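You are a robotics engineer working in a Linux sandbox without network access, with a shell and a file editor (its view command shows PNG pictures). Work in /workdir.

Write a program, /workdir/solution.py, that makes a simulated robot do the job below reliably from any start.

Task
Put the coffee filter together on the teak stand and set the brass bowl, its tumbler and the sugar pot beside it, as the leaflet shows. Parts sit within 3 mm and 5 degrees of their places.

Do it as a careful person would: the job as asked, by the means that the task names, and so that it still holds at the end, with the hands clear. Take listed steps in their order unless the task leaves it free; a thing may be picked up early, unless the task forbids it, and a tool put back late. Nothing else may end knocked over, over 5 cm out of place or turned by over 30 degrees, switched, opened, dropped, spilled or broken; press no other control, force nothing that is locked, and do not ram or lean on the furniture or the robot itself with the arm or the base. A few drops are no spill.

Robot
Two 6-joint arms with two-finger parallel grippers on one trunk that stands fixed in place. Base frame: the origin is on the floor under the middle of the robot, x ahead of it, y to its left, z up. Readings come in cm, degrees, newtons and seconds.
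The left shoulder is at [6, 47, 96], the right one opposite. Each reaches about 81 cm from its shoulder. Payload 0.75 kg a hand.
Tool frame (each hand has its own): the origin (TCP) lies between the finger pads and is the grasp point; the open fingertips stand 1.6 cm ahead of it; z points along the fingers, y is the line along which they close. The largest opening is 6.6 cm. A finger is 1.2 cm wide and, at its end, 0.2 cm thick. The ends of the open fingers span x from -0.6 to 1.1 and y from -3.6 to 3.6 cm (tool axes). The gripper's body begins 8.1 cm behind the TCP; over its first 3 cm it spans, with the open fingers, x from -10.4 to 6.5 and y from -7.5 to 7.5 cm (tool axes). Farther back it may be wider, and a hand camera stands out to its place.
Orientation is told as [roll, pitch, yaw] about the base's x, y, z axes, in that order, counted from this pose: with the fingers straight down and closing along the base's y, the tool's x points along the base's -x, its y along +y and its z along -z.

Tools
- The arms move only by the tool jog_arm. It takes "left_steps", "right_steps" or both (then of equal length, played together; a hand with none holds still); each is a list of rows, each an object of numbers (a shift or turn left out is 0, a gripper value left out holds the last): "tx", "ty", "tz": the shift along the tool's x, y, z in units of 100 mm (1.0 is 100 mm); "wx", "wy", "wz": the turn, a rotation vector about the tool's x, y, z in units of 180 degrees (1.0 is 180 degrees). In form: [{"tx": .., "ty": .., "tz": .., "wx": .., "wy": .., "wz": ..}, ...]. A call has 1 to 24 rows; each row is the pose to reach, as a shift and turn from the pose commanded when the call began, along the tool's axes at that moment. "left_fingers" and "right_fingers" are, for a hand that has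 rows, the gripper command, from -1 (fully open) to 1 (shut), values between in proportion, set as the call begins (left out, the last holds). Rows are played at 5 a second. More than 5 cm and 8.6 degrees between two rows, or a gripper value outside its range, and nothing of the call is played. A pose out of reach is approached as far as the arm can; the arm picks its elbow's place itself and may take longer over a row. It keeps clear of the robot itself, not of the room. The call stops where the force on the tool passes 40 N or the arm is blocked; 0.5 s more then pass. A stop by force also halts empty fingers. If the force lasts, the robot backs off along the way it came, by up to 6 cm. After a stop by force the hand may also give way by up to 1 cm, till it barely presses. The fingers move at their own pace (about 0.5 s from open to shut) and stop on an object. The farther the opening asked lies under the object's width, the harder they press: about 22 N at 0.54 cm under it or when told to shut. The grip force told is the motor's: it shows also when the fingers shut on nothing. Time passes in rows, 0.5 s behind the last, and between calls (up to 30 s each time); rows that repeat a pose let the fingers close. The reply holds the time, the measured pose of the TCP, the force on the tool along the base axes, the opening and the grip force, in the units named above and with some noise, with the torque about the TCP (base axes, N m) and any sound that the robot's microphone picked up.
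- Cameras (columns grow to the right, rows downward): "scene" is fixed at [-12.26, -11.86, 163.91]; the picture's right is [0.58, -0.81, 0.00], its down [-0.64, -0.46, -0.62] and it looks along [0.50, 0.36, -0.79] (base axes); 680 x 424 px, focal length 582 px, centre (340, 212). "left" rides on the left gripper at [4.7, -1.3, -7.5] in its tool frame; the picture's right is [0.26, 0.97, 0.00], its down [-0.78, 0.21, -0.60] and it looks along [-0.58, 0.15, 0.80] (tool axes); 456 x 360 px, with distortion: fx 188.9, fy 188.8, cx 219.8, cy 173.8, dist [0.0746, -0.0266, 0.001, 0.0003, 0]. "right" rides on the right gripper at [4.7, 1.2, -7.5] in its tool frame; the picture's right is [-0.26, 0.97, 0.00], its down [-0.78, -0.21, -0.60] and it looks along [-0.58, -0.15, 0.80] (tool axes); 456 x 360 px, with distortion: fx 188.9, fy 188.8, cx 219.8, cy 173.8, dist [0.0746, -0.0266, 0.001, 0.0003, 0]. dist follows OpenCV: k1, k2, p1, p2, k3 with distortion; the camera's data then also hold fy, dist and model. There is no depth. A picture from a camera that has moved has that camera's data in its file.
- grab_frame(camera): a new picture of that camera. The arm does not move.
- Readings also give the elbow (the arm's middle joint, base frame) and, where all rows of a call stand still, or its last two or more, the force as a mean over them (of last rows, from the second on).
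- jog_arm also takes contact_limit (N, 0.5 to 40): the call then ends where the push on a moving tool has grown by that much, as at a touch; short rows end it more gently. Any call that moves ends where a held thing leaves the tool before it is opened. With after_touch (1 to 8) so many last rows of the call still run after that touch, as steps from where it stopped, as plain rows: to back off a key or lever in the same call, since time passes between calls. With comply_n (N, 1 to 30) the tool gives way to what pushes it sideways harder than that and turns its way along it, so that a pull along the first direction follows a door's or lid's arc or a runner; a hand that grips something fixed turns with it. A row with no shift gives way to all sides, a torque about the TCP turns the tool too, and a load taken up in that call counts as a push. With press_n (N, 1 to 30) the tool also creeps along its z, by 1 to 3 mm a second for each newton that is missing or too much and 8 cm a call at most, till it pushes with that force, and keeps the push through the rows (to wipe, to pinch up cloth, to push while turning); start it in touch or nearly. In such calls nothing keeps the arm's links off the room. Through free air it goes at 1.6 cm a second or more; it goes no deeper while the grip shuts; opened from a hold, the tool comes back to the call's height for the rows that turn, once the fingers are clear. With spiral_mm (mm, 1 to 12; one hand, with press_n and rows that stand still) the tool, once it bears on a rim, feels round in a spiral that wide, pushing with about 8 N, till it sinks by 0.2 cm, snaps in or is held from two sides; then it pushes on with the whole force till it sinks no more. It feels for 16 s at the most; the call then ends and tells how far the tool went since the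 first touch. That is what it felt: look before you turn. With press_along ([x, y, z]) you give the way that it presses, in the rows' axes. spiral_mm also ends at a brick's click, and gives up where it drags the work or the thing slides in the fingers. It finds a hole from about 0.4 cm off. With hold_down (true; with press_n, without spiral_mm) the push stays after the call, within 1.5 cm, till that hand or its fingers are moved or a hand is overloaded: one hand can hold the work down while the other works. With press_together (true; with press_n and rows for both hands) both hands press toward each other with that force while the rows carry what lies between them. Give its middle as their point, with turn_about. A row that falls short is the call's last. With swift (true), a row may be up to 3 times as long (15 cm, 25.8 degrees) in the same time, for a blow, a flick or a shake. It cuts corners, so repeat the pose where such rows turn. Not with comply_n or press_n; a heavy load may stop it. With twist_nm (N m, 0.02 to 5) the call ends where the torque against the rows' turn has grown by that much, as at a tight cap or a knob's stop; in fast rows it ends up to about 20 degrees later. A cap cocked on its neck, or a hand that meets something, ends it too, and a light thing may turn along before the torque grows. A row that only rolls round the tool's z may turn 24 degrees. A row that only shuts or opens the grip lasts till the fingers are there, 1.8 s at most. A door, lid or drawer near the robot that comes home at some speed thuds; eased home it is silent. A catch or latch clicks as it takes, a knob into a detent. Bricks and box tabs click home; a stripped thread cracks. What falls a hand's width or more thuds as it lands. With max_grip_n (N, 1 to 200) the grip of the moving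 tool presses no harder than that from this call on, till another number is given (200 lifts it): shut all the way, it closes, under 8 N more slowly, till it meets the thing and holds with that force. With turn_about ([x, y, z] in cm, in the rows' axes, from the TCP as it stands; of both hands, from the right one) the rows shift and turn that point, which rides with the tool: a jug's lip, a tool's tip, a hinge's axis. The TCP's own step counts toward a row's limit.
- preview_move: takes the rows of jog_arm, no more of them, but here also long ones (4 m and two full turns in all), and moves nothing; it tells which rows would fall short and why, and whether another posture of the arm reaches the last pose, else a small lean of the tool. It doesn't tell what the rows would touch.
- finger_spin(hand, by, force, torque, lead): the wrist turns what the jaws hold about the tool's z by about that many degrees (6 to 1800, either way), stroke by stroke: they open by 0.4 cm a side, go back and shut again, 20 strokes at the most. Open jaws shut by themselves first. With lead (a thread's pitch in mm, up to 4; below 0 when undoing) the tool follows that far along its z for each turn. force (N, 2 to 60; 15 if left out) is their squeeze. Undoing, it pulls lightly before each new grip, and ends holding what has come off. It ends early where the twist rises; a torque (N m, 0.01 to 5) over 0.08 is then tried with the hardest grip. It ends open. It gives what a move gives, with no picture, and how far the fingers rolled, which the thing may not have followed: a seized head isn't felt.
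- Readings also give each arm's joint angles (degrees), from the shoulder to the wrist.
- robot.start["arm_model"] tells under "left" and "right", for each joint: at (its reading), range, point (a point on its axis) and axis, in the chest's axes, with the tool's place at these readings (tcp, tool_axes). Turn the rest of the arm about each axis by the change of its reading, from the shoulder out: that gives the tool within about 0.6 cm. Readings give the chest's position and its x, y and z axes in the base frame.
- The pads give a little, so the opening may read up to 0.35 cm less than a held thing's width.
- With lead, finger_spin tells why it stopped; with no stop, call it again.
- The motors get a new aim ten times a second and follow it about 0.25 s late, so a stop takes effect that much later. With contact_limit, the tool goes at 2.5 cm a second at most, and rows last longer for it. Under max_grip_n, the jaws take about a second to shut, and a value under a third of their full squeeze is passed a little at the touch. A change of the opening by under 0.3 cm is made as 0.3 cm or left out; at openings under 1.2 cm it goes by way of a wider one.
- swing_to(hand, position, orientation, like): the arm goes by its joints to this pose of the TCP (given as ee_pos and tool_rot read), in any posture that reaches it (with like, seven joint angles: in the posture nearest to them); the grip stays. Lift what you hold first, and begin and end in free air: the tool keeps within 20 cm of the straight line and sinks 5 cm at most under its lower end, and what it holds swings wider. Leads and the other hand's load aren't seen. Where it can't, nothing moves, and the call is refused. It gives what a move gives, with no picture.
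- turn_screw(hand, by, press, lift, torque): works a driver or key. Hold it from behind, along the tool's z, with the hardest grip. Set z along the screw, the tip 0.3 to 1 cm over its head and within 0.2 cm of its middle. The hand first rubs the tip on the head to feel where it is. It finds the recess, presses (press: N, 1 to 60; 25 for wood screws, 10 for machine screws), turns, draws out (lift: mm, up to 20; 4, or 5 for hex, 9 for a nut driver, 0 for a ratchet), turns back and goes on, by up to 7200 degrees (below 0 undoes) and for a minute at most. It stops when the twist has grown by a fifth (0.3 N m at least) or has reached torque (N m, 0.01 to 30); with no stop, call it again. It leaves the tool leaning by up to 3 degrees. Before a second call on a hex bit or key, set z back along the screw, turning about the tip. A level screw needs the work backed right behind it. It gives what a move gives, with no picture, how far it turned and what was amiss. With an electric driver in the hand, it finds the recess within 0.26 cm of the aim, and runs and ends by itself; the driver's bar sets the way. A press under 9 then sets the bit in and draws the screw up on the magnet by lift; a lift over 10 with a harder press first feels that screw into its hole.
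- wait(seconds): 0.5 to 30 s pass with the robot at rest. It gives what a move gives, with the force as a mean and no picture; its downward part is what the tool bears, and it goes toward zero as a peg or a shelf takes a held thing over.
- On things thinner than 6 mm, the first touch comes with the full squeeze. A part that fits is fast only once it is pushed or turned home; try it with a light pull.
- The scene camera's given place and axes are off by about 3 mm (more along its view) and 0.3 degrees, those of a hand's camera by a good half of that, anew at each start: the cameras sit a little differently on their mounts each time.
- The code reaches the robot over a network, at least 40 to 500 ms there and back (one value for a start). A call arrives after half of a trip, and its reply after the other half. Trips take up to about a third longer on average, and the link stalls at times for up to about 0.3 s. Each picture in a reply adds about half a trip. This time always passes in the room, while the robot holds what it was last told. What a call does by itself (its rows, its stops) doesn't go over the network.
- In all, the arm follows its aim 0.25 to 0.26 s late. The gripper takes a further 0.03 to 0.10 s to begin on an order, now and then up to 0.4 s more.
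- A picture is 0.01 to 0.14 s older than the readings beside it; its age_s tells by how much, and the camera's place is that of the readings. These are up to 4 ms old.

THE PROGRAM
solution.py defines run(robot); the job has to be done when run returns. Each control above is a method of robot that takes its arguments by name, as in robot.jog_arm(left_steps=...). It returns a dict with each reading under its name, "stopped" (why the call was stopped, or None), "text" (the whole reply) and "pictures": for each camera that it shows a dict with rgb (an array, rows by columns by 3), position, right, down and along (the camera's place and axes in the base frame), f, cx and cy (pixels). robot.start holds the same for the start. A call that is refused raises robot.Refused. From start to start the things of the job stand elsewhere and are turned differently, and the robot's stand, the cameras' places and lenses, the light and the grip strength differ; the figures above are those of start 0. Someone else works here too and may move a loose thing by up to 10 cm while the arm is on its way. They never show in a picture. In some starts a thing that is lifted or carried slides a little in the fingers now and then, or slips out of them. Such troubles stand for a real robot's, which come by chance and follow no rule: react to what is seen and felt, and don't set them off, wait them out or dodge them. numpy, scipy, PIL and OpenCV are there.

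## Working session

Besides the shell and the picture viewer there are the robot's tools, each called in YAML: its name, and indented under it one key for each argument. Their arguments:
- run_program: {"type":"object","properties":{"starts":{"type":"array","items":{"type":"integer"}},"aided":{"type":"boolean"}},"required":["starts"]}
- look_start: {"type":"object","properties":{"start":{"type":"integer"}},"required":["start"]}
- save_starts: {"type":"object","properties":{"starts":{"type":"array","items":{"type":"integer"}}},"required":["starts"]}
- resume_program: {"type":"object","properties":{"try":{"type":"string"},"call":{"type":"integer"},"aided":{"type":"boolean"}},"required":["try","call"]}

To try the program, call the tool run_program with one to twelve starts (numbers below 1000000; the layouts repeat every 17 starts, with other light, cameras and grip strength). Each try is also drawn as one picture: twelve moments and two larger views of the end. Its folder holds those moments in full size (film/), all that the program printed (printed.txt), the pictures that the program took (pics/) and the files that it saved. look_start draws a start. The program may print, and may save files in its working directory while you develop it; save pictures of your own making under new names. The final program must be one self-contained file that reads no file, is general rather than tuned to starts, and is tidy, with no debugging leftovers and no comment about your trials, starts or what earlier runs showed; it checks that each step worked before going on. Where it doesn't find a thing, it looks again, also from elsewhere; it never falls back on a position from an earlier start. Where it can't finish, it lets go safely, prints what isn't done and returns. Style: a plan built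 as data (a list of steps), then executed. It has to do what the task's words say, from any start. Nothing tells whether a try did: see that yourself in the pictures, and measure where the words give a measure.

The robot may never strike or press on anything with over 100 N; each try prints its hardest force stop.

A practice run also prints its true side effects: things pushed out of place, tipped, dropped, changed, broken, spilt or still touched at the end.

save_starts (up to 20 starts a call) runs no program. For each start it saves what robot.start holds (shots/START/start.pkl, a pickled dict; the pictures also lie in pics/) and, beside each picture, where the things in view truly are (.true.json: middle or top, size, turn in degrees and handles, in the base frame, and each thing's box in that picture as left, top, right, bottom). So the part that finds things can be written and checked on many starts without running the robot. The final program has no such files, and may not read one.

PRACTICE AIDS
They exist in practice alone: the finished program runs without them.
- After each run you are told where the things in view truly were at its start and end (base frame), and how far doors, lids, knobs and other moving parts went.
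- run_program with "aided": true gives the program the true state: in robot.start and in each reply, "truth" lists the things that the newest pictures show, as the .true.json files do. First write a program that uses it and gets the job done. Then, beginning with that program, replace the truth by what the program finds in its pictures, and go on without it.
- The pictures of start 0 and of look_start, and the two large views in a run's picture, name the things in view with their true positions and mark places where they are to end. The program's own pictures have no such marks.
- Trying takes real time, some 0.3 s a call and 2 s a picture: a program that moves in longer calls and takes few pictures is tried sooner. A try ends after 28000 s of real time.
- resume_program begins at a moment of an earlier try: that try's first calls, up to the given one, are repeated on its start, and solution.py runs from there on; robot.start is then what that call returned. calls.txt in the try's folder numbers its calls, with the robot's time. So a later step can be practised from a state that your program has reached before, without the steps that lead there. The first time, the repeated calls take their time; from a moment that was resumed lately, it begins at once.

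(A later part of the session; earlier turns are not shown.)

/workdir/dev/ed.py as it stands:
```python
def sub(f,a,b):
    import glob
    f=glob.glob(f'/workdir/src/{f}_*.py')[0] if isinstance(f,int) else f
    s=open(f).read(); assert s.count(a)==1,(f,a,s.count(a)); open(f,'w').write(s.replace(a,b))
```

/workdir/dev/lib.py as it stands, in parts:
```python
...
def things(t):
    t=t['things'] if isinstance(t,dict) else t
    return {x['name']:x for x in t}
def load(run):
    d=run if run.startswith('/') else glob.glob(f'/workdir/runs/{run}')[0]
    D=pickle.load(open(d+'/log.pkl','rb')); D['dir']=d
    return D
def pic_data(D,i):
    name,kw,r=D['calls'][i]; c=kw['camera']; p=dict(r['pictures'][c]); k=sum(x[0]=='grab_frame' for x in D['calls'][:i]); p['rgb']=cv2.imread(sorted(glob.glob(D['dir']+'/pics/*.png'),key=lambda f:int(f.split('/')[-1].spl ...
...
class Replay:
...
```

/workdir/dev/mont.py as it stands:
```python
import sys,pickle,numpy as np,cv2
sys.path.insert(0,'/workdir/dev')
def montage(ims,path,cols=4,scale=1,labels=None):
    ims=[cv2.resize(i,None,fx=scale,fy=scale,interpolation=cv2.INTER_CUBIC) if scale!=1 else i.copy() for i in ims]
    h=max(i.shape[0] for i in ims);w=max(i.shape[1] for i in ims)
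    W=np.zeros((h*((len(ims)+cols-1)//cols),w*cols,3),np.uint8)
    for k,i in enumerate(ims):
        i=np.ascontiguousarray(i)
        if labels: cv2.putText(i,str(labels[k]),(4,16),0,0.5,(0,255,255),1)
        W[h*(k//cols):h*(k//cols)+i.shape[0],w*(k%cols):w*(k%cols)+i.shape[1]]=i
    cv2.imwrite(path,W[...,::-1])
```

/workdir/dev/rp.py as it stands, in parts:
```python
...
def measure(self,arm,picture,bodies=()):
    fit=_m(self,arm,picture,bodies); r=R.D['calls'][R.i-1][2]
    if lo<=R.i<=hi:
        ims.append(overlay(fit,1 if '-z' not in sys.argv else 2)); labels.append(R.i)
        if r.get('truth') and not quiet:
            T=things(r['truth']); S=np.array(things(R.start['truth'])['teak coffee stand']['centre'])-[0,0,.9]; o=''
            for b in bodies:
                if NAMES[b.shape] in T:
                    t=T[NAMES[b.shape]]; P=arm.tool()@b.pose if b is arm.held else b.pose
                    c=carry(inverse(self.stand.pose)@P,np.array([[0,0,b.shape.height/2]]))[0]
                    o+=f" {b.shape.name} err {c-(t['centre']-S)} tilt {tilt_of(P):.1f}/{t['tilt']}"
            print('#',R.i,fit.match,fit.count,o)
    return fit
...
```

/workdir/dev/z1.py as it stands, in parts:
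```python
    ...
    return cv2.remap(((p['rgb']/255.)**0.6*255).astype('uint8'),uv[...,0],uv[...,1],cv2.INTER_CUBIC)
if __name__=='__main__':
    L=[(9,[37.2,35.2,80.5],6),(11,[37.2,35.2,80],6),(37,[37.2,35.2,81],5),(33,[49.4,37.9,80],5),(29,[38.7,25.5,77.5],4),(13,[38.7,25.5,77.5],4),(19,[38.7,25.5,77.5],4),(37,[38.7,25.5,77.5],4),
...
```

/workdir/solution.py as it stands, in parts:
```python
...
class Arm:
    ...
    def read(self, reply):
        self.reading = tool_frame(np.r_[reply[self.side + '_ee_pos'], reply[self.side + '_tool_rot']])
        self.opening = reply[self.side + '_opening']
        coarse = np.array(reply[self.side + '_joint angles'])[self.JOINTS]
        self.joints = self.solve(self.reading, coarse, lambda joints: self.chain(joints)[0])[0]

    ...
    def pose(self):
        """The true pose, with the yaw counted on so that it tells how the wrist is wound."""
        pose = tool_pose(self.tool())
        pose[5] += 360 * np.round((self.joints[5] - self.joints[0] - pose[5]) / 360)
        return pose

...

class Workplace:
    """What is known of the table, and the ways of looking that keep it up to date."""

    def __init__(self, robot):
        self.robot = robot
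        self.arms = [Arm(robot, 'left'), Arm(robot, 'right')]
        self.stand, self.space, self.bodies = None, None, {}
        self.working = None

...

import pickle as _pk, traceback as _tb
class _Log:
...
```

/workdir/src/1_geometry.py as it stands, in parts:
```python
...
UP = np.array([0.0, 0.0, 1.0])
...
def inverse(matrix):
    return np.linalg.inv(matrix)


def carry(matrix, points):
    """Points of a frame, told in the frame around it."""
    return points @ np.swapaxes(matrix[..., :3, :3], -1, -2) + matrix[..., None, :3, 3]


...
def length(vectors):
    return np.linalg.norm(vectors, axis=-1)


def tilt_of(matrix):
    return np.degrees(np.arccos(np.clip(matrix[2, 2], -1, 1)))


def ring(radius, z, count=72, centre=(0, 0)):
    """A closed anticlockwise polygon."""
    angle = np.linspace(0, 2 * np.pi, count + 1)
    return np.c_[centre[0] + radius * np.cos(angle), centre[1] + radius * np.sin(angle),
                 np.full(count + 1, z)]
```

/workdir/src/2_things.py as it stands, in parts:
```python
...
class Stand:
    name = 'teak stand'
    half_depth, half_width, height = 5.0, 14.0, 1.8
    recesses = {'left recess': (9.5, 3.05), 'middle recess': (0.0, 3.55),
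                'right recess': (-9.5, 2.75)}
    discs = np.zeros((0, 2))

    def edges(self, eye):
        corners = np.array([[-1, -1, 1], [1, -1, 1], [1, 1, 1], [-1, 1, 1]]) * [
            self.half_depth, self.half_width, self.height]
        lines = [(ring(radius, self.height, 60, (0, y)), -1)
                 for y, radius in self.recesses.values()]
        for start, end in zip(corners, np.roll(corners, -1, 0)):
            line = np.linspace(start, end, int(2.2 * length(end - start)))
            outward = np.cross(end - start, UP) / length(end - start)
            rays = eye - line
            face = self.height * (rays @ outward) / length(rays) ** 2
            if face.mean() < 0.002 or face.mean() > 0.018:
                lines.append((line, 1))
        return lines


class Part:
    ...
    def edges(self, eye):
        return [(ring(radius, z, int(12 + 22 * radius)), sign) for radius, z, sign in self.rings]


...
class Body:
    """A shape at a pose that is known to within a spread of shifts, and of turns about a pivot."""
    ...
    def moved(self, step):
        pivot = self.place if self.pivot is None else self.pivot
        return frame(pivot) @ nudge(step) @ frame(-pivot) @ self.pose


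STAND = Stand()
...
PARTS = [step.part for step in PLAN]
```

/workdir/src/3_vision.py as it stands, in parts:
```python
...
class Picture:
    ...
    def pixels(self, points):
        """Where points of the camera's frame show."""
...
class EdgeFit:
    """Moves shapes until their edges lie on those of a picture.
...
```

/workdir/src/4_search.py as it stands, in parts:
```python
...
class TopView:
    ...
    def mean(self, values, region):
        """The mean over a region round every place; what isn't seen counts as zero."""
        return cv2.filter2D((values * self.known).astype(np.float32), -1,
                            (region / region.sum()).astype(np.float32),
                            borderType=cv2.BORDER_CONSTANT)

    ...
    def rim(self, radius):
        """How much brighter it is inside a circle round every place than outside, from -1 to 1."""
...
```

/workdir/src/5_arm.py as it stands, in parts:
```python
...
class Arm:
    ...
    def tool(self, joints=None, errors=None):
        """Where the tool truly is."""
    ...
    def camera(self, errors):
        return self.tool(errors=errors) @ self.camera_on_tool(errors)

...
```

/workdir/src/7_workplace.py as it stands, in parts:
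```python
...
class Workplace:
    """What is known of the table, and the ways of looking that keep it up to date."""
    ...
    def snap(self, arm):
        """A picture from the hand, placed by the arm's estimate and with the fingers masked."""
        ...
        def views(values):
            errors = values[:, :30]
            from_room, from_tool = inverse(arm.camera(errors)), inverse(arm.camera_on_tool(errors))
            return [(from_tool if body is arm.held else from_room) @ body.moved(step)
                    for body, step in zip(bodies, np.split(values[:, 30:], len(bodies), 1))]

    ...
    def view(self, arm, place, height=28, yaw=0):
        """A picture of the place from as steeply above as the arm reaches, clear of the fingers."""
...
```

```bash
cd /workdir/dev; python rp.py 011_start6 60 999 -n | cut -c1-170; python rp.py 011_start11 120 999 -n | cut -c1-170; python - <<'E'
from lib import *
D=load('011_start6')
for i in range(72,79):
    n,k,r=D['calls'][i]; t=things(r['truth']).get('coffee plunger') if r.get('truth') else None
    print(i,n,len(k.get('left_steps',[])),r.get('clock'),r.get('left_ee_pos'),r.get('left_opening'),r.get('left_grip_force'),t and (t['centre'],t['tilt']))
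print(D['calls'][77][2]['text'][:900])
E
```

```text
grasp 1.11 left [ 44.51  21.52  80.72   0.   -25.    46.23]
sight lower pot [0.62 0.57] [ 11 144] [44.47 21.58 76.  ]
sight lower pot [0.66 0.65] [ 14 144] [44.46 21.57 76.  ]
at grasp [-0.   -0.09  0.14]
opening 5.7
load [0.72 0.76] [ 20 144] [44.31 21.77 77.55] 1.0 [2.12 0.08 4.32] 5.7
load [0.64 0.75] [ 88 144] [45.73 12.5  80.46] 0.42 [2.18 0.06 4.31] 5.7
load [0.59 0.72] [ 83 144] [45.64 12.7  78.35] 0.27 [2.2  0.05 4.3 ] 5.7
load [0.54 0.76] [ 70 144] [45.53 12.64 76.96] 0.2 [2.2  0.05 4.31] 5.7
seat [ 0.01  0.03 -0.02] [-0.02  0.02 -0.08] [-0.01  0.01 -0.04]
placed lower pot [0.65 0.66] [ 71 144] [-0.06  0.01 -0.1 ] 0.28
grasp 1.13 left [ 34.17  21.52  81.92   0.   -25.    47.53]
sight upper pot [0.61 0.83] [ 34 144] [34.1  20.93 76.  ]
sight upper pot [0.75 0.78] [ 29 144] [34.1  20.94 76.  ]
at grasp [ 0.02 -0.1   0.04]
opening 5.72
load [0.74 0.63] [ 30 144] [34.12 20.96 77.86] 0.63 [2.65 0.07 5.31] 5.72
load [0.68 0.74 0.57] [ 63 144  51] [45.33 12.69 85.45] 0.26 [2.65 0.06 5.31] 5.72
load [0.67 0.74 0.5 ] [ 64 144  42] [45.49 12.71 83.54] 0.3 [2.65 0.06 5.31] 5.72
# 62 [0.69 0.75 0.41] [ 65 144  22]  upper pot err [ 0.05 -0.1  -0.1 ] tilt 0.1/0 lower pot err [ 0.02 -0.09 -0.01] tilt 0.0/0
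load [0.69 0.75 0.41] [ 65 144  22] [45.49 12.63 81.9 ] 0.07 [2.65 0.07 5.31] 5.72
seat [ 0.    0.05 -0.07] [-0.   -0.04 -0.11] [ 0.04 -0.01 -0.09]
# 66 [0.67 0.79] [ 56 144]  upper pot err [ 0.03 -0.13 -0.14] tilt 0.2/0
placed upper pot [0.67 0.79] [ 56 144] [ 0.   -0.04 -0.13] 0.19
grasp 0.45 left [ 32.47  11.99  79.96   0.   -15.    -3.01]
# 68 [0.61 0.82] [113  59]  plunger err [ 0.11 -0.02 -0.01] tilt 0.0/0
sight plunger [0.61 0.82] [113  59] [32.55 11.75 76.02]
# 71 [0.62 0.82] [117  58]  plunger err [ 0.15 -0.04  0.01] tilt 0.0/0
sight plunger [0.62 0.82] [117  58] [32.59 11.73 76.03]
at grasp [ 0.06 -0.04  0.08]
opening 1.24
# 77 [0.  0.8] [ 0 47]  plunger err [ 0.1  -0.08  0.04] tilt 0.5/0
load [0.  0.8] [ 0 47] [32.56 11.91 78.06] 0.46 [1.26 0.04 3.76] 1.24
Trouble('the left arm was stopped: stopped in row 6 (left hand): the held thing left the tool; the commanded pose is now the measured one')
grasp 1.94 left [ 56.15  21.19  80.74   0.   -30.    52.52]
sight lower pot [0.   0.58] [  0 144] [55.99 20.92 76.  ]
sight lower pot [0.26 0.71] [  2 144] [56.   20.79 76.  ]
at grasp [ 0.06 -0.06 -0.03]
opening 5.66
load [0.63 0.73] [ 12 144] [55.62 21.   77.14] 1.1 [2.54 0.04 4.02] 5.66
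load [0.62 0.68] [ 93 144] [56.86 11.19 80.15] 0.3 [2.57 0.02 4.02] 5.66
load [0.61 0.67] [ 91 144] [57.08 11.32 78.32] 0.11 [2.59 0.03 4.03] 5.66
load [0.59 0.66] [ 87 144] [57.2  11.24 76.98] 0.37 [2.57 0.04 4.04] 5.66
seat [ 0.01  0.   -0.03] [ 0.19 -0.03 -0.01] [ 0.18 -0.01 -0.02]
placed lower pot [0.66 0.78] [ 74 144] [ 0.12 -0.11 -0.08] 0.53
grasp 1.11 left [ 45.84  20.18  81.92   0.   -25.    45.75]
sight upper pot [0.63 0.8 ] [ 39 144] [45.65 20.25 76.  ]
sight upper pot [0.62 0.75] [ 41 144] [45.72 20.26 76.  ]
at grasp [ 0.03 -0.08 -0.01]
opening 5.73
load [0.52 0.64] [ 46 144] [45.76 20.2  77.99] 0.67 [2.65 0.07 5.23] 5.73
load [0.66 0.69 0.53] [ 72 144  57] [56.98 10.92 85.39] 0.86 [2.69 0.02 5.29] 5.68
load [0.63 0.69 0.66] [ 79 144  37] [57.11 11.13 83.41] 0.37 [2.72 0.02 5.28] 5.68
load [0.62 0.69 0.57] [ 80 144  32] [57.19 11.18 82.01] 0.37 [2.69 0.03 5.29] 5.68
seat [-0.04  0.11 -0.24] [ 0.02 -0.02  0.01] [ 0.12 -0.04  0.01]
placed upper pot [0.69 0.8 ] [ 64 144] [ 0.02 -0.08 -0.18] 0.76
grasp 0.51 left [ 43.47   9.99  79.96   0.   -15.    -4.74]
sight plunger [0.57 0.8 ] [121  59] [43.71 10.18 76.02]
sight plunger [0.57 0.76] [122  59] [43.74 10.17 76.04]
at grasp [-0.06 -0.07  0.05]
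opening 1.24
load [0.   0.78] [ 0 45] [43.62 10.19 78.07] 0.54 [1.12 0.01 3.75] 1.24
load [0.75 0.72 0.82] [195  46  67] [56.92 11.18 92.47] 2.65 [1.14 0.01 3.78] 1.24
load [0.74 0.79 0.8 ] [195  45  64] [57.17 11.32 89.71] 1.0 [1.15 0.   3.74] 1.24
load [0.7  0.   0.32] [182   0  61] [57.39 11.15 85.22] 0.69 [1.15 0.   3.74] 1.24
seat [-0.02  0.07  0.05] [ 0.23 -0.    0.23] [ 0.16 -0.06  0.22]
placed plunger [0.73 0.  ] [196   0] [ 0.16 -0.06  0.22] 0.0
grasp 0.51 left [ 45.32   2.    79.33   0.   -15.    -8.84]
sight lid [0.63 0.82] [156 116] [45.7   2.1  75.99]
sight lid [0.58 0.81] [149 115] [45.69  2.1  75.98]
at grasp [-0.05  0.05 -0.14]
opening 1.63
load [0.17 0.78] [ 3 80] [45.69  2.41 77.6 ] 1.63 [0.77 0.06 3.13] 1.63
load [0.73 0.62 0.58] [193  80  45] [57.31 11.18 91.97] 0.23 [0.78 0.04 3.04] 1.63
load [0.74 0.63 0.  ] [194  79   0] [57.03 10.99 89.69] 1.16 [0.75 0.05 2.97] 1.63
load [0.73 0.64 0.  ] [194  77   0] [57.23 11.16 88.28] 0.98 [0.73 0.07 3.02] 1.63
seat [-0.06  0.    0.03] [ 0.07 -0.03  0.09] [ 0.1  -0.02  0.04]
# 122 [0.74 0.76] [197 114]  lid err [ 0.13 -0.1  -0.03] tilt 0.9/0
placed lid [0.74 0.76] [197 114] [ 0.01 -0.04 -0.02] 0.86
grasp 0.74 right [ 56.66 -22.38  79.7   20.   -15.   -10.51]
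# 129 [0.5  0.71] [ 56 153]  brass bowl err [0.   0.26 0.  ] tilt 0.0/0
sight brass bowl [0.5  0.71] [ 56 153] [ 56.26 -17.97  76.  ]
# 132 [0.38 0.61] [ 57 165]  brass bowl err [-0.01  0.22  0.01] tilt 0.0/0
sight brass bowl [0.38 0.61] [ 57 165] [ 56.25 -18.02  76.01]
at grasp [-0.02  0.02  0.16]
opening 0.53
# 139 [0.61 0.51] [ 23 127]  brass bowl err [ 0.42  0.85 -0.37] tilt 4.7/4
load [0.61 0.51] [ 23 127] [ 56.92 -17.63  77.83] 4.73 [1.14 2.84 5.11] 0.53
# 141 [0.65 0.56] [129 131]  brass bowl err [ 0.32  0.63 -0.35] tilt 2.9/2
load [0.65 0.56] [129 131] [56.82  1.49 80.96] 2.94 [1.32 2.94 5.23] 0.53
# 144 [0.61 0.58] [103 131]  brass bowl err [ 0.27  0.49 -0.33] tilt 0.3/4
load [0.61 0.58] [103 131] [57.    1.54 78.27] 0.32 [1.32 2.93 5.2 ] 0.53
# 152 [0.53 0.56] [ 95 131]  brass bowl err [ 0.28  0.53 -0.41] tilt 0.9/3
load [0.53 0.56] [ 95 131] [57.02  1.91 77.29] 0.89 [1.34 2.97 5.21] 0.53
seat [ 0.   -0.1  -0.26] [0.15 0.18 0.3 ] [0.09 0.16 0.29]
# 155 [0.61 0.57] [ 84 131]  brass bowl err [ 0.29  0.45 -0.41] tilt 0.3/4
load [0.61 0.57] [ 84 131] [56.81  1.6  77.89] 0.27 [1.33 2.95 5.18] 0.53
# 163 [0.53 0.57] [ 91 132]  brass bowl err [ 0.31  0.48 -0.41] tilt 0.6/4
load [0.53 0.57] [ 91 132] [56.92  1.74 77.29] 0.59 [1.36 2.96 5.16] 0.53
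seat [-0.21 -0.15 -0.38] [ 0.02 -0.01  0.27] [-0.01 -0.01  0.29]
Trouble('the right arm does not reach')
72 jog_arm 2 122.4 [32.32, 11.53, 82.78] 3.2 0.0 ([32.4, 11.0, 78.0], 0)
73 jog_arm 6 124.3 [32.43, 11.45, 80.43] 3.2 0.0 ([32.4, 11.0, 78.0], 0)
74 jog_arm 4 126.1 [32.43, 11.47, 80.38] 1.24 29.9 ([32.4, 11.0, 78.0], 0)
75 jog_arm 6 128.0 [32.39, 11.6, 82.35] 1.24 30.3 ([32.4, 11.2, 79.9], 0)
76 grab_frame 0 None None None None ([32.4, 11.2, 80.0], 0)
77 jog_arm 19 130.8 [32.33, 11.6, 91.81] 0.0 23.6 ([32.7, 11.2, 78.0], 0)
78 swing_to 0 131.8 [32.29, 11.66, 91.48] 0.0 23.0 ([32.7, 11.2, 78.0], 0)
clock: 130.8
left_ee_pos: [32.33, 11.6, 91.81]
left_tool_rot: [-2.0, -13.3, 0.6]
left_contact_force: [2.1, -0.3, 0.6]
left_wrist_torque: [0.08, 0.1, -0.03]
left_opening: 0.0
left_grip_force: 23.6
left_joint angles: [58.0, 15.1, 0.0, 98.9, -12.1, 57.9, 64.0]
left_elbow: [13.22, 35.49, 123.39]
right_ee_pos: [24.31, -43.18, 109.96]
right_tool_rot: [1.8, -0.9, 0.4]
right_contact_force: [0.5, 0.1, 0.5]
right_wrist_torque: [0.0, 0.01, -0.03]
right_opening: 6.6
right_grip_force: 0.0
right_joint angles: [10.0, -32.7, 0.0, 112.2, 1.7, 99.4, 9.9]
right_elbow: [-5.0, -49.0, 124.52]
left joints allow a turn about the tool's z of: [240.0, -110.0]
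chest position: [-0.02, -0.02, 95.98]
chest axes: [[1.0, 0.0, 0.0], [0.0, 1.0, 0.0], [0.0, 0.0, 1.0]]
stopped in row 6 (left hand): the held thing left the tool; the commanded pose is now the measured one
```

```bash
cd /workdir/dev; for r in 011_start0 011_start8; do python rp.py $r 0 999 | grep '^#' | grep -E 'brass' | cut -c1-150; done; python rp.py 011_start11 139 144 -q -z > /dev/null; python - <<'E'
import cv2
i=cv2.imread('/workdir/pics/rp.png'); import numpy as np
h,w=720,912
c=np.hstack([i[0:480,300:850],i[0:480,w+300:w+850],i[h:h+480,300:850]]); cv2.imwrite('/workdir/pics/rp.png',c)
E
```

```text
# 120 [0.   0.83] [  0 192]  brass bowl err [ 0.1  -0.02 -0.  ] tilt 0.0/0
# 123 [0.   0.78] [  0 187]  brass bowl err [ 0.09 -0.07 -0.  ] tilt 0.0/0
# 131 [0.  0.7] [  0 117]  brass bowl err [ 0.16 -0.08 -0.08] tilt 2.9/3
# 133 [0.6  0.59] [ 93 117]  brass bowl err [ 0.17  0.06 -0.07] tilt 0.4/0
# 135 [0.54 0.56] [104 117]  brass bowl err [ 0.11  0.03 -0.12] tilt 0.4/0
# 140 [0.44 0.62] [ 84 117]  brass bowl err [ 0.16  0.1  -0.08] tilt 0.2/0
# 144 [0.66 0.62] [ 81 201]  brass bowl err [ 0.11  0.1  -0.09] tilt 0.7/0
# 146 [0.66 0.61] [151 152]  brass tumbler err [0.14 0.07 0.02] tilt 0.0/0
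# 148 [0.59 0.6 ] [148 135]  brass tumbler err [0.09 0.02 0.03] tilt 0.0/0
# 154 [0.57 0.49] [12 82]  brass tumbler err [ 0.1   0.16 -0.07] tilt 0.3/1
# 156 [0.6  0.46 0.63] [127  82 133]  brass tumbler err [ 0.03 -0.02  0.03] tilt 1.1/1 brass bowl err [ 0.1   0.09 -0.01] tilt 0.0/0
# 158 [0.6  0.59 0.56] [66 82 92]  brass tumbler err [ 0.04 -0.01 -0.04] tilt 0.7/1 brass bowl err [ 0.14  0.05 -0.01] tilt 0.0/0
# 161 [0.61 0.55 0.54] [59 81 92]  brass tumbler err [ 0.17  0.11 -0.06] tilt 1.5/1 brass bowl err [ 0.13  0.06 -0.02] tilt 0.0/0
# 165 [0.59 0.62] [ 88 152]  brass tumbler err [ 0.03  0.03 -0.01] tilt 0.8/0
# 125 [0.   0.83] [  0 203]  brass bowl err [0.18 0.06 0.  ] tilt 0.0/0
# 128 [0.   0.78] [  0 184]  brass bowl err [0.2  0.04 0.  ] tilt 0.0/0
# 135 [0.   0.79] [  1 126]  brass bowl err [ 0.19  0.02 -0.08] tilt 1.7/1
# 138 [0.51 0.76] [162 126]  brass bowl err [ 0.04  0.04 -0.02] tilt 0.2/1
# 140 [0.54 0.77] [131 125]  brass bowl err [0.04 0.09 0.02] tilt 0.3/1
# 148 [0.48 0.75] [ 97 125]  brass bowl err [-0.    0.15 -0.02] tilt 0.4/1
# 152 [0.64 0.69] [ 93 203]  brass bowl err [ 0.07  0.11 -0.07] tilt 0.6/0
# 154 [0.7  0.63] [164 152]  brass tumbler err [0.11 0.04 0.01] tilt 0.0/0
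# 156 [0.63 0.53] [133 136]  brass tumbler err [0.1  0.05 0.01] tilt 0.0/0
# 164 [0.67 0.59] [66 86]  brass tumbler err [ 0.09 -0.   -0.  ] tilt 4.0/4
# 166 [0.61 0.52 0.65] [117  87 136]  brass tumbler err [ 0.13  0.05 -0.  ] tilt 1.6/1 brass bowl err [ 0.1   0.09 -0.01] tilt 0.0/0
# 168 [0.59 0.6  0.73] [78 87 96]  brass tumbler err [-0.01  0.02 -0.02] tilt 1.4/1 brass bowl err [ 0.11  0.07 -0.02] tilt 0.0/0
# 173 [0.59 0.59 0.75] [72 87 94]  brass tumbler err [0.04 0.04 0.02] tilt 0.4/1 brass bowl err [ 0.11  0.07 -0.02] tilt 0.0/0
# 177 [0.59 0.64] [ 78 152]  brass tumbler err [ 0.06 -0.01 -0.  ] tilt 0.9/0
```

View /workdir/pics/rp.png

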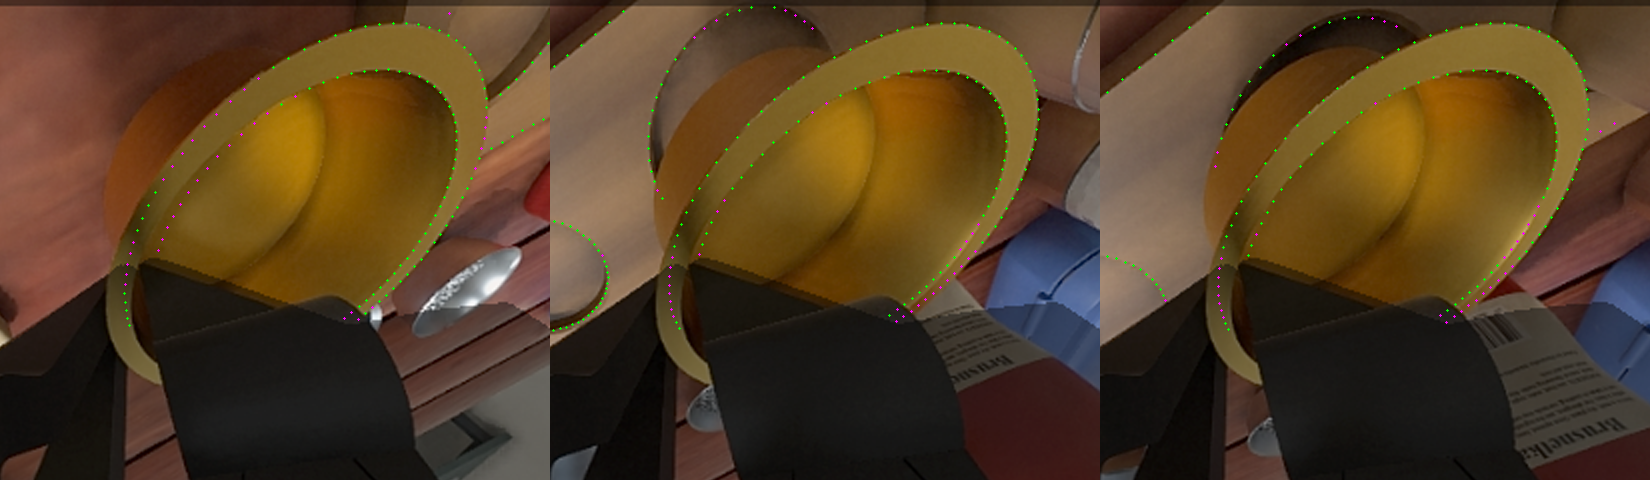

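```bash
cd /workdir/dev; cat > collect.py <<'E'
"""python collect.py run... : records every measure() call of the runs (with their own code) into cases/RUN.pkl"""
import sys,os,pickle,glob,numpy as np
sys.path.insert(0,'/workdir/dev')
import lib
os.makedirs('/workdir/dev/cases',exist_ok=True)
for run in sys.argv[1:]:
    run=os.path.basename(run)
    if os.path.exists(f'/workdir/dev/cases/{run}.pkl'): continue
    R=lib.Replay(run); ns={'__name__':'x'}; src=open(R.D['dir']+'/solution.py').read().split('import pickle as _pk')[0]
    exec(src,ns); ns['note']=lambda *a:None; ns['print']=lambda *a:None; W=ns['Workplace']; _m=W.measure; out=[]
    def measure(self,arm,picture,bodies=(),*a,**k):
        r=R.D['calls'][R.i-1][2]
        pack=lambda b:(b.shape.name,b.pose.copy(),b.spread.copy())
        c=dict(run=run,i=R.i,side=arm.side,errors=arm.errors.copy(),cov=arm.covariance.copy(),joints=arm.joints.copy(),opening=arm.opening,
               stand=self.stand.pose.copy(),all=[pack(b) for b in self.bodies.values()],held=pack(arm.held) if arm.held else None,
               bodies=[pack(b) for b in bodies],truth=r.get('truth'))
        fit=_m(self,arm,picture,bodies,*a,**k); c['after']=[pack(b) for b in bodies]; out.append(c); return fit
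    W.measure=measure
    try: ns['run'](R)
    except BaseException as e: print(run,repr(e)[:80])
    S=lib.things(R.start['truth'])['teak coffee stand']['centre'] if R.start.get('truth') else None
    for c in out: c['rgb']=lib.pic_data(R.D,c['i']-1); c['S']=S
    start={k:v for k,v in R.start.items()}
    pickle.dump((start,out),open(f'/workdir/dev/cases/{run}.pkl','wb')); print(run,len(out))
E
python collect.py 010_start4 011_start0 & python collect.py 011_start6 011_start8 011_start11; wait
python - <<'E'
from lib import *
ims=[];labels=[]
for run in ['010_start4','011_start0','011_start8']:
    st,C=pickle.load(open(f'cases/{run}.pkl','rb'))
    for name in ['lower pot','upper pot','plunger','sugar pot']:
        c=[c for c in C if c['held'] and c['held'][0]==name][2]
        im=c['rgb']['rgb'][0:250,80:390]; ims.append(cv2.resize(((im/255.)**.6*255).astype('uint8'),None,fx=1.6,fy=1.6,interpolation=cv2.INTER_CUBIC)); labels.append(run[4:]+' %d'%c['i'])
montage(ims,'/workdir/pics/crop.png',4,labels=labels)
E
```

```text
010_start4 57
011_start0 53
011_start6 Trouble('the left arm was stopped: stopped in row 6 (left hand): the held thing 
011_start6 21
011_start8 53
011_start11 Trouble('the right arm does not reach')
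011_start11 40
```

View /workdir/pics/crop.png

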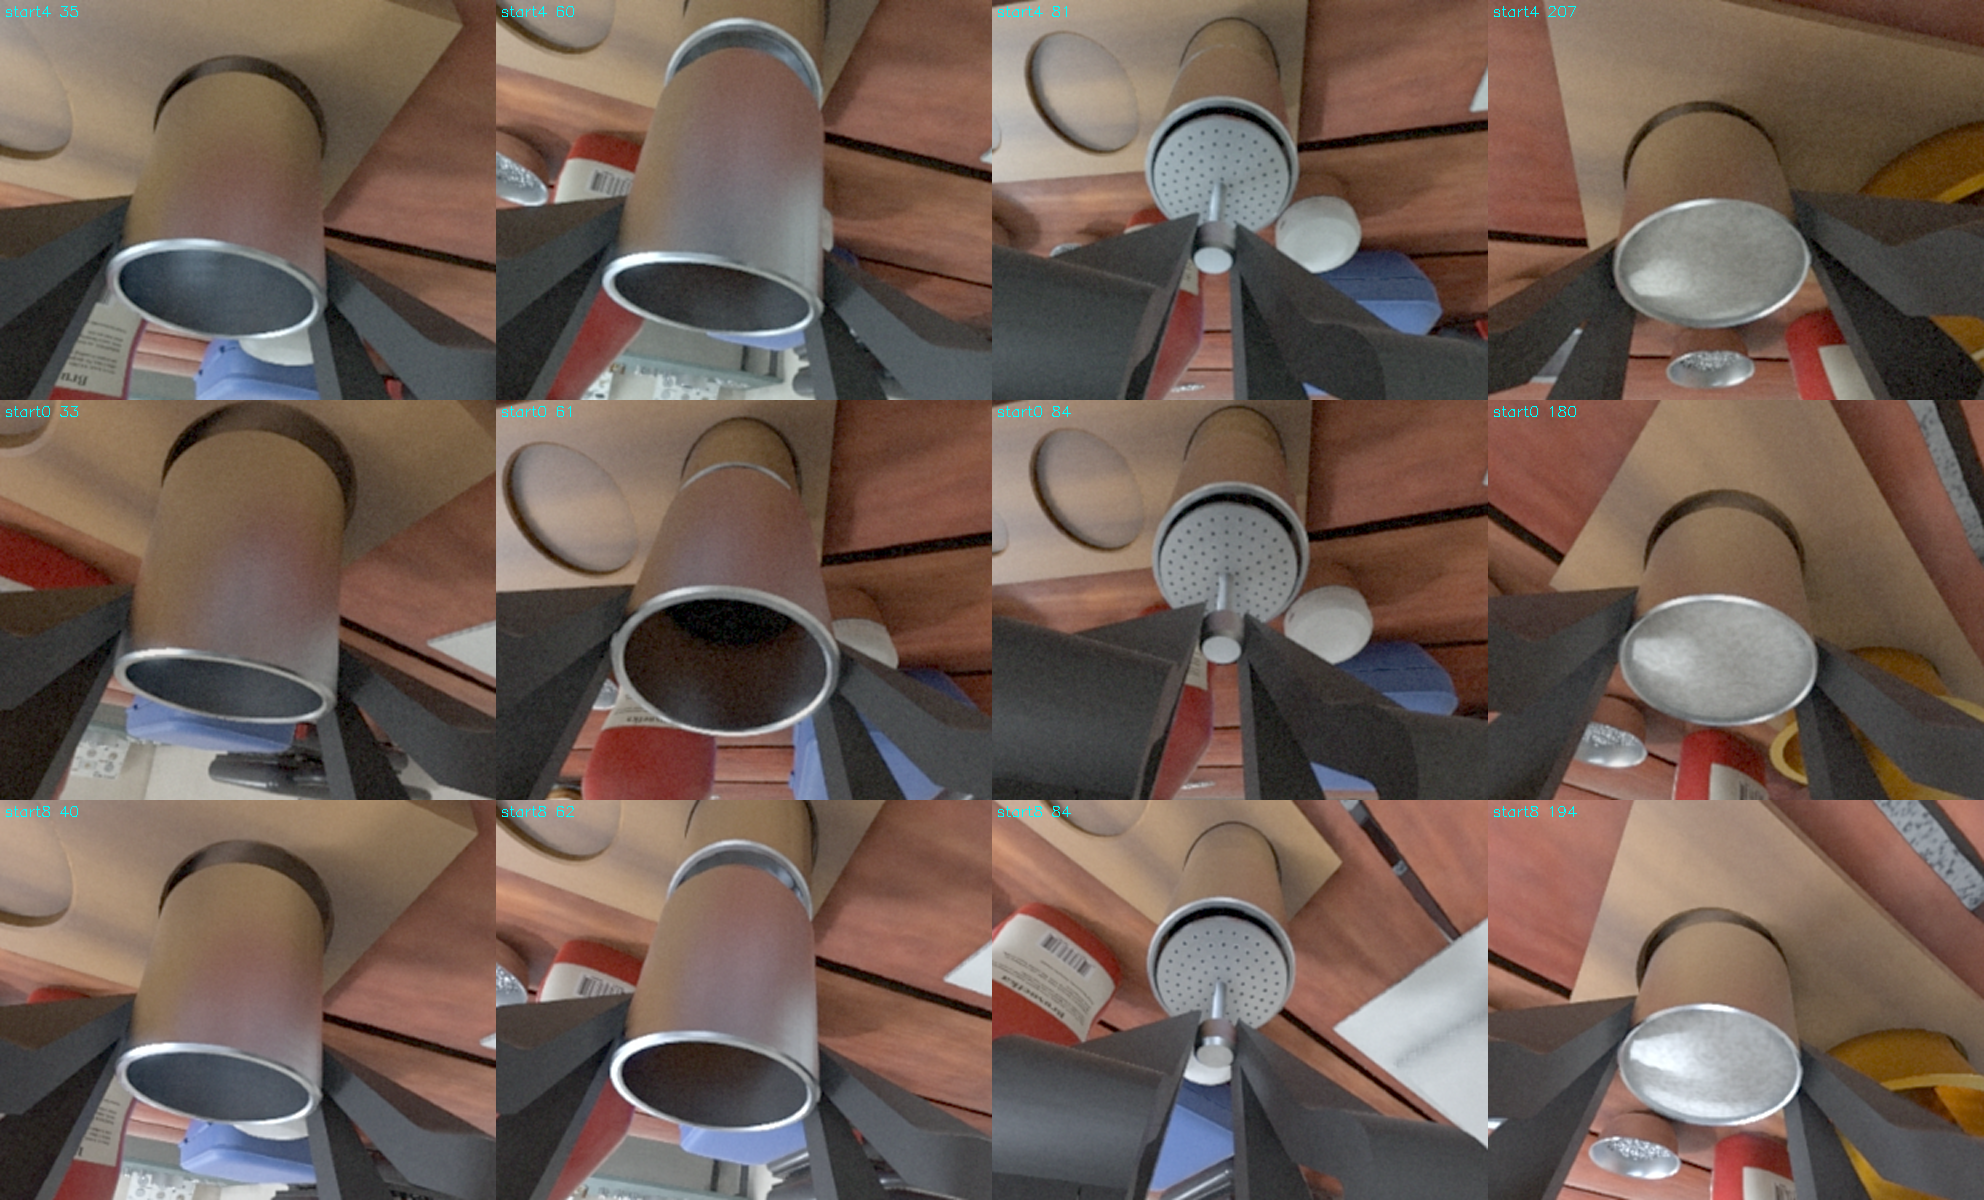

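```bash
cd /workdir/dev; python - <<'E'
from ed import sub
sub(2,'''    `profile` lists (radius, height) and `rings` (radius, height, sign).  It is held by its
    outside, knob or wall, which is `width` wide, at `grip_height` and so far ahead of the TCP.
''','''    `profile` lists (radius, height) and `rings` (radius, height, bead, sign), where a bead is the
    radius of a rolled edge, negative for its inner outline.  The part is held by its outside,
    knob or wall, which is `width` wide, at `grip_height` and so far ahead of the TCP.
''')
sub(2,'''        return [(ring(radius, z, int(12 + 22 * radius)), sign) for radius, z, sign in self.rings]
''','''        lines = []
        for radius, z, bead, sign in self.rings:
            line = ring(radius, z, 72)
            outward = np.cross(np.cross(UP, line), eye - line)
            lines.append((line + bead * outward / length(outward)[:, None], sign))
        return lines
''')
sub(2,"[(2.9, 6.0, 1), (2.6, 6.0, -1)]","[(2.75, 5.87, 0.15, 1), (2.75, 5.87, -0.13, -1), (2.8, 0, 0, 1)]")
sub(2,"[(2.9, 7.2, 1), (2.6, 7.2, -1)]","[(2.75, 7.07, 0.15, 1), (2.75, 7.07, -0.13, -1)]")
sub(2,"[(2.45, 0.15, 1)]","[(2.4, 0.08, 0.05, 1)]")
sub(2,"[(3.1, 1.15, 1), (3.17, 0.05, 1)]","[(3.05, 1.1, 0.05, 1), (3.08, 0.1, 0.1, 1)]")
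sub(2,"[(4.4, 4.0, 1), (3.8, 4.0, -1)]","[(4.4, 4.0, 0, 1), (3.8, 4.0, 0, 0), (3.35, 0, 0, 0)]")
sub(2,"[(3.2, 7.4, 1), (2.65, 7.4, -1)]","[(3.2, 7.4, 0, 1), (2.65, 7.4, 0, 0), (2.05, 0, 0, 0)]")
sub(2,"[(2.6, 4.2, 1)]","[(2.5, 4.1, 0.1, 1), (2.55, 0, 0, 1)]")
sub(3,"((share > 0.002) & (share < 1) &","((z > points[:, 2:] + 0.3) & (share > 0) & (share < 1) &")
sub(4,"    radius, height, _ = part.rings[0]\n","    height = part.rings[0][1]\n    rims = [radius + bead for radius, z, bead, _ in part.rings if z > height - 0.3]\n    radius = rims[0]\n")
sub(4,"""    rims = [(size, sign) for size, z, sign in part.rings if z == height]
    score = np.mean([sign * view.rim(size) for size, sign in rims], 0)""","""    score = np.mean([sign * view.rim(size) for size, sign in zip(rims, (1, -1))], 0)""")
sub(4,"rims[-1][0] - 0.25","rims[-1] - 0.25")
sub(2,"self.sure = 0.7 if name == 'lid' else 0.6 if len(rings) > 1 else 0.8","self.sure = {'lid': 0.7, 'plunger': 0.8, 'sugar pot': 0.8}.get(name, 0.6)")
E
cat > bench.py <<'E'
from lib import *
import copy
NAMES=dict(zip(PARTS,['empty lower pot','upper coffee pot','coffee plunger','filter lid','brass bowl','brass tumbler','sugar pot']))
BY={p.name:p for p in PARTS}
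class Fake:
    def __init__(s,start): s.start=start
    def grab_frame(s,camera): return {'pictures':{camera:s.pic}}
def cases(pattern='*'):
    for f in sorted(glob.glob(f'/workdir/dev/cases/{pattern}.pkl')):
        st,C=pickle.load(open(f,'rb')); w=Workplace(Fake(st))
        for c in C:
            c['w']=w; yield c
def setup(c):
    w=c['w']; arm=w.arms[c['side']=='right']; w.robot.pic=c['rgb']
    arm.joints=arm.last_seen=c['joints']; arm.opening=c['opening']; arm.mount_known=True; arm.errors=c['errors']
    pic=w.snap(arm); arm.errors,arm.covariance=c['errors'],c['cov']; pic.pose=arm.camera(arm.errors)
    w.stand=Body(STAND,c['stand']); w.bodies={BY[n]:Body(BY[n],p,s) for n,p,s in c['all']}
    arm.held=None
    if c['held']:
        p=BY[c['held'][0]]; arm.held=Body(p,c['held'][1],p.play,p.contact)
    bodies=[arm.held if arm.held and n==arm.held.shape.name else w.bodies[BY[n]] for n,_,_ in c['bodies']]
    return w,arm,pic,bodies
def centre(w,arm,b,tool=None,pose=None):
    pose=b.pose if pose is None else pose
    P=(arm.tool() if tool is None else tool)@pose if b is arm.held else pose
    return carry(inverse(w.stand.pose)@P,np.array([[0,0,b.shape.height/2]]))[0],P
def true(c,b):
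    T=things(c['truth']) if c['truth'] else {}
    t=T.get(NAMES[b.shape]); return (None,None) if t is None else (np.array(t['centre'])-c['S']+[0,0,.9],t['tilt'])
def one(c):
    w,arm,pic,bodies=setup(c); fit=w.measure(arm,pic,bodies); rows=[]
    for k,b in enumerate(bodies):
        t,tilt=true(c,b)
        if t is None or fit.count[k+1]<20: continue
        e,P=centre(w,arm,b); kind='held' if b is arm.held else 'seat' if arm.held else 'table' if t[2]-b.shape.height/2<.3 else 'placed'
        rows.append((b.shape.name,kind,c['run'],c['i'],e-t,tilt_of(P),tilt,fit.match[k+1],fit.match[0],fit.count[0]))
    return rows
def _job(k): return one(CS[k])
if __name__=='__main__':
    import multiprocessing as mp
    cv2.setNumThreads(1)
    args=[a for a in sys.argv[1:] if a[0]!='-']
    CS=[c for c in cases(args[1] if len(args)>1 else '*') if c['bodies'] and (not args or args[0] in c['bodies'][0][0]+'*')]
    rows=sum(mp.Pool(2).map(_job,range(len(CS))),[])
    for p in PARTS:
        for kind in ('table','held','seat','placed'):
            R=[r for r in rows if r[:2]==(p.name,kind) and (r[9]>=40 or '-a' in sys.argv)]
            if not R: continue
            E=np.array([r[4] for r in R]); print(p.name[-9:].ljust(9),kind.ljust(6),len(R),'mean',np.median(E,0),'sd',E.std(0),'max %.2f'%length(E).max(),'tilt %.1f'%np.sqrt(np.mean([(r[5]-r[6])**2 for r in R])),'match %.2f %.2f'%(np.mean([r[7] for r in R]),np.min([r[7] for r in R])))
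    if '-v' in sys.argv:
        for r in rows:
            if length(r[4])>.3 or abs(r[5]-r[6])>2 or r[7]<.4: print(r[0],r[1],r[2],r[3],r[4],'tilt %.1f/%d match %.2f stand %.2f/%d'%r[5:])
E
export OMP_NUM_THREADS=1 OPENBLAS_NUM_THREADS=1; time python bench.py '*' '011*' -v
```

```text
lower pot held   12 mean [ 0.14 -0.01  0.03] sd [0.07 0.06 0.05] max 0.32 tilt 0.9 match 0.46 0.40
lower pot seat   12 mean [ 0.07 -0.05  0.  ] sd [0.03 0.03 0.  ] max 0.15 tilt 0.0 match 0.54 0.16
lower pot placed 3 mean [ 0.03 -0.05  0.02] sd [0.03 0.01 0.02] max 0.08 tilt 0.9 match 0.67 0.63
upper pot table  5 mean [ 0.12 -0.05  0.03] sd [0.05 0.03 0.01] max 0.19 tilt 0.0 match 0.73 0.69
upper pot held   15 mean [ 0.25 -0.05  0.02] sd [0.05 0.05 0.09] max 0.35 tilt 1.1 match 0.58 0.48
upper pot seat   12 mean [ 0.16 -0.09 -0.  ] sd [0.03 0.02 0.01] max 0.24 tilt 0.3 match 0.68 0.37
upper pot placed 3 mean [ 0.19 -0.1  -0.07] sd [0.05 0.01 0.02] max 0.22 tilt 0.4 match 0.79 0.76
plunger   table  8 mean [0.21 0.02 0.01] sd [0.07 0.02 0.02] max 0.33 tilt 0.0 match 0.80 0.78
plunger   held   6 mean [ 0.07 -0.13  0.17] sd [0.02 0.03 0.04] max 0.24 tilt 1.8 match 0.75 0.68
lid       table  6 mean [ 0.08 -0.05  0.04] sd [0.01 0.04 0.  ] max 0.11 tilt 0.0 match 0.80 0.78
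lid       held   10 mean [ 0.18 -0.07 -0.07] sd [0.04 0.04 0.05] max 0.26 tilt 0.4 match 0.74 0.66
lid       placed 3 mean [ 0.13 -0.04 -0.05] sd [0.04 0.03 0.03] max 0.22 tilt 0.8 match 0.74 0.71
rass bowl table  2 mean [0.05 0.25 0.  ] sd [0.01 0.02 0.  ] max 0.28 tilt 0.0 match 0.63 0.59
rass bowl held   11 mean [0.   0.06 0.03] sd [0.09 0.07 0.11] max 0.37 tilt 0.9 match 0.60 0.53
rass bowl seat   6 mean [ 0.11  0.07 -0.01] sd [0.02 0.01 0.01] max 0.16 tilt 0.0 match 0.65 0.52
rass bowl placed 2 mean [ 0.1   0.11 -0.09] sd [0.02 0.   0.02] max 0.19 tilt 0.6 match 0.62 0.59
s tumbler table  4 mean [0.12 0.04 0.01] sd [0.02 0.02 0.01] max 0.17 tilt 0.0 match 0.56 0.52
s tumbler held   7 mean [ 0.07  0.03 -0.02] sd [0.05 0.02 0.03] max 0.17 tilt 0.5 match 0.59 0.51
s tumbler placed 2 mean [0.03 0.02 0.02] sd [0.   0.01 0.02] max 0.05 tilt 0.9 match 0.62 0.60
sugar pot table  4 mean [0.12 0.1  0.01] sd [0.05 0.06 0.01] max 0.20 tilt 0.0 match 0.70 0.67
sugar pot held   8 mean [0.08 0.07 0.02] sd [0.05 0.06 0.05] max 0.26 tilt 0.5 match 0.65 0.58
sugar pot placed 2 mean [ 0.08  0.08 -0.02] sd [0.07 0.05 0.01] max 0.15 tilt 0.7 match 0.72 0.67
lower pot held 011_start0 41 [0.3  0.1  0.04] tilt 1.3/0 match 0.45 stand 0.43/78
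plunger held 011_start0 80 [ 0.15 -0.07  0.25] tilt 0.3/0 match 0.77 stand 0.44/5
brass bowl held 011_start0 133 [ 0.24  0.21 -0.2 ] tilt 0.6/0 match 0.56 stand 0.61/97
lower pot table 011_start11 20 [0.37 0.06 0.  ] tilt 0.0/0 match 0.52 stand 0.00/0
lower pot table 011_start11 22 [ 0.35 -0.01  0.01] tilt 0.0/0 match 0.57 stand 0.26/2
upper pot held 011_start11 56 [ 0.32 -0.07 -0.  ] tilt 0.7/1 match 0.59 stand 0.65/74
upper pot seat 011_start11 94 [ 0.16 -0.13 -0.01] tilt 0.0/1 match 0.37 stand 0.70/187
brass bowl held 011_start11 139 [ 0.13  0.45 -0.09] tilt 4.0/4 match 0.44 stand 0.63/22
upper pot held 011_start6 54 [ 0.17 -0.07  0.25] tilt 2.0/0 match 0.48 stand 0.59/46
lower pot seat 011_start6 62 [ 0.04 -0.08 -0.01] tilt 0.0/0 match 0.24 stand 0.65/70
lower pot table 011_start8 25 [ 0.57 -0.04 -0.  ] tilt 0.0/0 match 0.64 stand 0.00/0
lower pot table 011_start8 27 [0.41 0.06 0.  ] tilt 0.0/0 match 0.63 stand 0.00/0
upper pot held 011_start8 58 [0.28 0.09 0.2 ] tilt 1.3/0 match 0.57 stand 0.57/50
upper pot held 011_start8 60 [ 0.34  0.01 -0.05] tilt 1.0/0 match 0.59 stand 0.67/59
lower pot seat 011_start8 65 [ 0.14 -0.06 -0.  ] tilt 0.0/0 match 0.16 stand 0.63/73
plunger table 011_start8 74 [0.33 0.02 0.04] tilt 0.0/0 match 0.81 stand 0.71/94
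plunger held 011_start8 80 [ 0.16 -0.1   0.27] tilt 0.1/0 match 0.80 stand 0.26/2
plunger held 011_start8 82 [ 0.09 -0.17  0.16] tilt 2.4/0 match 0.78 stand 0.74/55
plunger held 011_start8 84 [ 0.03 -0.13  0.16] tilt 0.8/3 match 0.76 stand 0.76/71
brass bowl held 011_start8 135 [ 0.36 -0.09 -0.22] tilt 1.1/1 match 0.67 stand 0.00/1
real	0m6.633s
user	0m11.549s
sys	0m0.494s
```

```bash
cd /workdir/dev; cat > calib.py <<'E'
"""linear bundle adjustment of the edge models against the logged truth"""
from bench import *
import multiprocessing as mp
cv2.setNumThreads(1)
PAR=[(p,k,j) for p in PARTS for k in range(len(p.rings)) for j in range(3)]+[(STAND,n,0) for n in list(STAND.recesses)+['half_depth','half_width','recess_y']]+[('S',k,0) for k in range(3)]
def bump(par,d):
    p,k,j=par
    if p=='S': return
    if p is STAND:
        if k in STAND.recesses: y,r=STAND.recesses[k]; STAND.recesses[k]=(y,r+d)
        elif k=='recess_y':
            for n,(y,r) in STAND.recesses.items(): STAND.recesses[n]=(y+d*np.sign(y),r)
        else: setattr(STAND,k,getattr(STAND,k)+d)
    else:
        r=list(p.rings[k]); r[j]+=d; p.rings[k]=tuple(r)
_l=EdgeFit.linearise
def lin(self,values,root): self.last=(values,root); _l(self,values,root)
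EdgeFit.linearise=lin
_s=EdgeFit.solve
def solve(self,values,cov):
    self.v0=values; out=_s(self,values,cov); self.out=out; return out
EdgeFit.solve=solve
def job(k):
    c=CS[k]; w,arm,pic,bodies=setup(c); priors=[copy.copy(b) for b in bodies]; fit=w.measure(arm,pic,bodies)
    if fit.count[0]<50 or fit.match[0]<.45 or (fit.match[1:]<.4)[fit.count[1:]>20].any(): return None
    values,root=fit.last; n=root.shape[1]; final=fit.out[0]
    ch=np.linalg.lstsq(root,final-values,rcond=None)[0]; moved=np.linalg.lstsq(root,final-fit.v0,rcond=None)[0]
    G=np.zeros((len(fit.at),len(PAR))); views=fit.views(values[None])
    for idx,sh in enumerate(fit.shapes):
        V=views[idx][0]; eye=inverse(V)[:3,3]; px=lambda:pic.pixels(carry(V,np.vstack([l[:-1] for l,_ in sh.edges(eye)])))
        p0=px(); m=fit.owner==idx
        if not m.any(): continue
        ids=length(fit.at[m][:,None]-p0[None]).argmin(1)
        for q,par in enumerate(PAR):
            if par[0] is sh:
                bump(par,1e-4); p1=px(); bump(par,-1e-4)
                if len(p1)!=len(p0):
                    bump(par,-1e-4); p1=2*p0-px(); bump(par,1e-4)
                if len(p1)==len(p0): G[m,q]=((p1-p0)[ids]*fit.normals[m]).sum(1)/1e-4
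    wt=np.sqrt(fit.support*np.clip(1-(fit.misses/1.5)**2,0,1)**2)/.7
    A=[np.c_[fit.slopes,G]*wt[:,None],np.c_[np.eye(n),np.zeros((n,len(PAR)))]]; B=[fit.misses*wt,-moved]
    for j,(b,pb) in enumerate(zip(bodies,priors)):
        t,tilt=true(c,b)
        if t is None or fit.count[j+1]<20: continue
        def f(v):
            e,P=centre(w,arm,b,arm.tool(errors=v[:30]),pb.moved(v[36+6*j:42+6*j])); return np.r_[e,np.degrees(P[:2,2])]
        f0=f(final); J=np.array([(f(final+1e-3*r)-f0)/1e-3 for r in root.T]).T
        if length(f0[:3]-t)>.45: return None
        Gs=np.zeros((5,len(PAR))); Gs[:3,-3:]=-np.eye(3); s=np.r_[[1/.04]*3,[1/(.25+tilt)]*2]
        A.append(np.c_[J,Gs]*s[:,None]); B.append((np.r_[t,0,0]-f0)*s)
    A=np.vstack(A);B=np.concatenate(B); H=A.T@A; g=A.T@B; K=H[n:,:n]@np.linalg.inv(H[:n,:n])
    return H[n:,n:]-K@H[:n,n:],g[n:]-K@g[:n]
CS=list(cases(sys.argv[1]))
for it in range(3):
    R=[r for r in mp.Pool(2).map(job,range(len(CS))) if r]
    sd=np.array([.001 if p=='S' and k==2 else .02 if p=='S' else .02 if p is STAND else .001 if j==2 and p.rings[k][2]==0 else .03 for p,k,j in PAR])
    H=sum(r[0] for r in R)/4+np.diag(sd**-2.); d=np.linalg.solve(H,sum(r[1] for r in R)/4)
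    for par,x in zip(PAR,d): bump(par,x)
    print(len(R),'step',np.abs(d[:-3]).max().round(3),'S',d[-3:])
for p in PARTS: print(p.name,[tuple(round(float(x),2) for x in r[:3])+(r[3],) for r in p.rings])
print({k:np.round(v,3) for k,v in STAND.recesses.items()},STAND.half_depth,STAND.half_width)
E
export OMP_NUM_THREADS=1 OPENBLAS_NUM_THREADS=1; time python calib.py '01*'
```

```text
151 step 0.072 S [ 0.1 -0.   0. ]
151 step 0.046 S [ 0.09 -0.01  0.  ]
151 step 0.035 S [ 0.09 -0.01  0.  ]
lower pot [(2.8, 5.91, 0.08, 1), (2.7, 5.9, -0.08, -1), (2.84, 0.06, 0.01, 1)]
upper pot [(2.81, 7.15, 0.08, 1), (2.64, 7.14, -0.05, -1)]
plunger [(2.41, 0.22, 0.06, 1)]
lid [(3.03, 1.1, 0.05, 1), (3.1, 0.2, 0.08, 1)]
brass bowl [(4.39, 3.99, 0.01, 1), (3.87, 3.96, -0.02, 0), (3.39, 0.08, -0.01, 0)]
brass tumbler [(3.19, 7.41, 0.0, 1), (2.73, 7.38, -0.01, 0), (2.05, 0.03, -0.01, 0)]
sugar pot [(2.5, 4.13, 0.1, 1), (2.58, 0.05, 0.0, 1)]
{'left recess': array([9.56, 3.09]), 'middle recess': array([0.  , 3.58]), 'right recess': array([-9.56,  2.77])} 5.005079427649249 14.00764758417835
real	0m33.501s
user	1m0.097s
sys	0m2.284s
```

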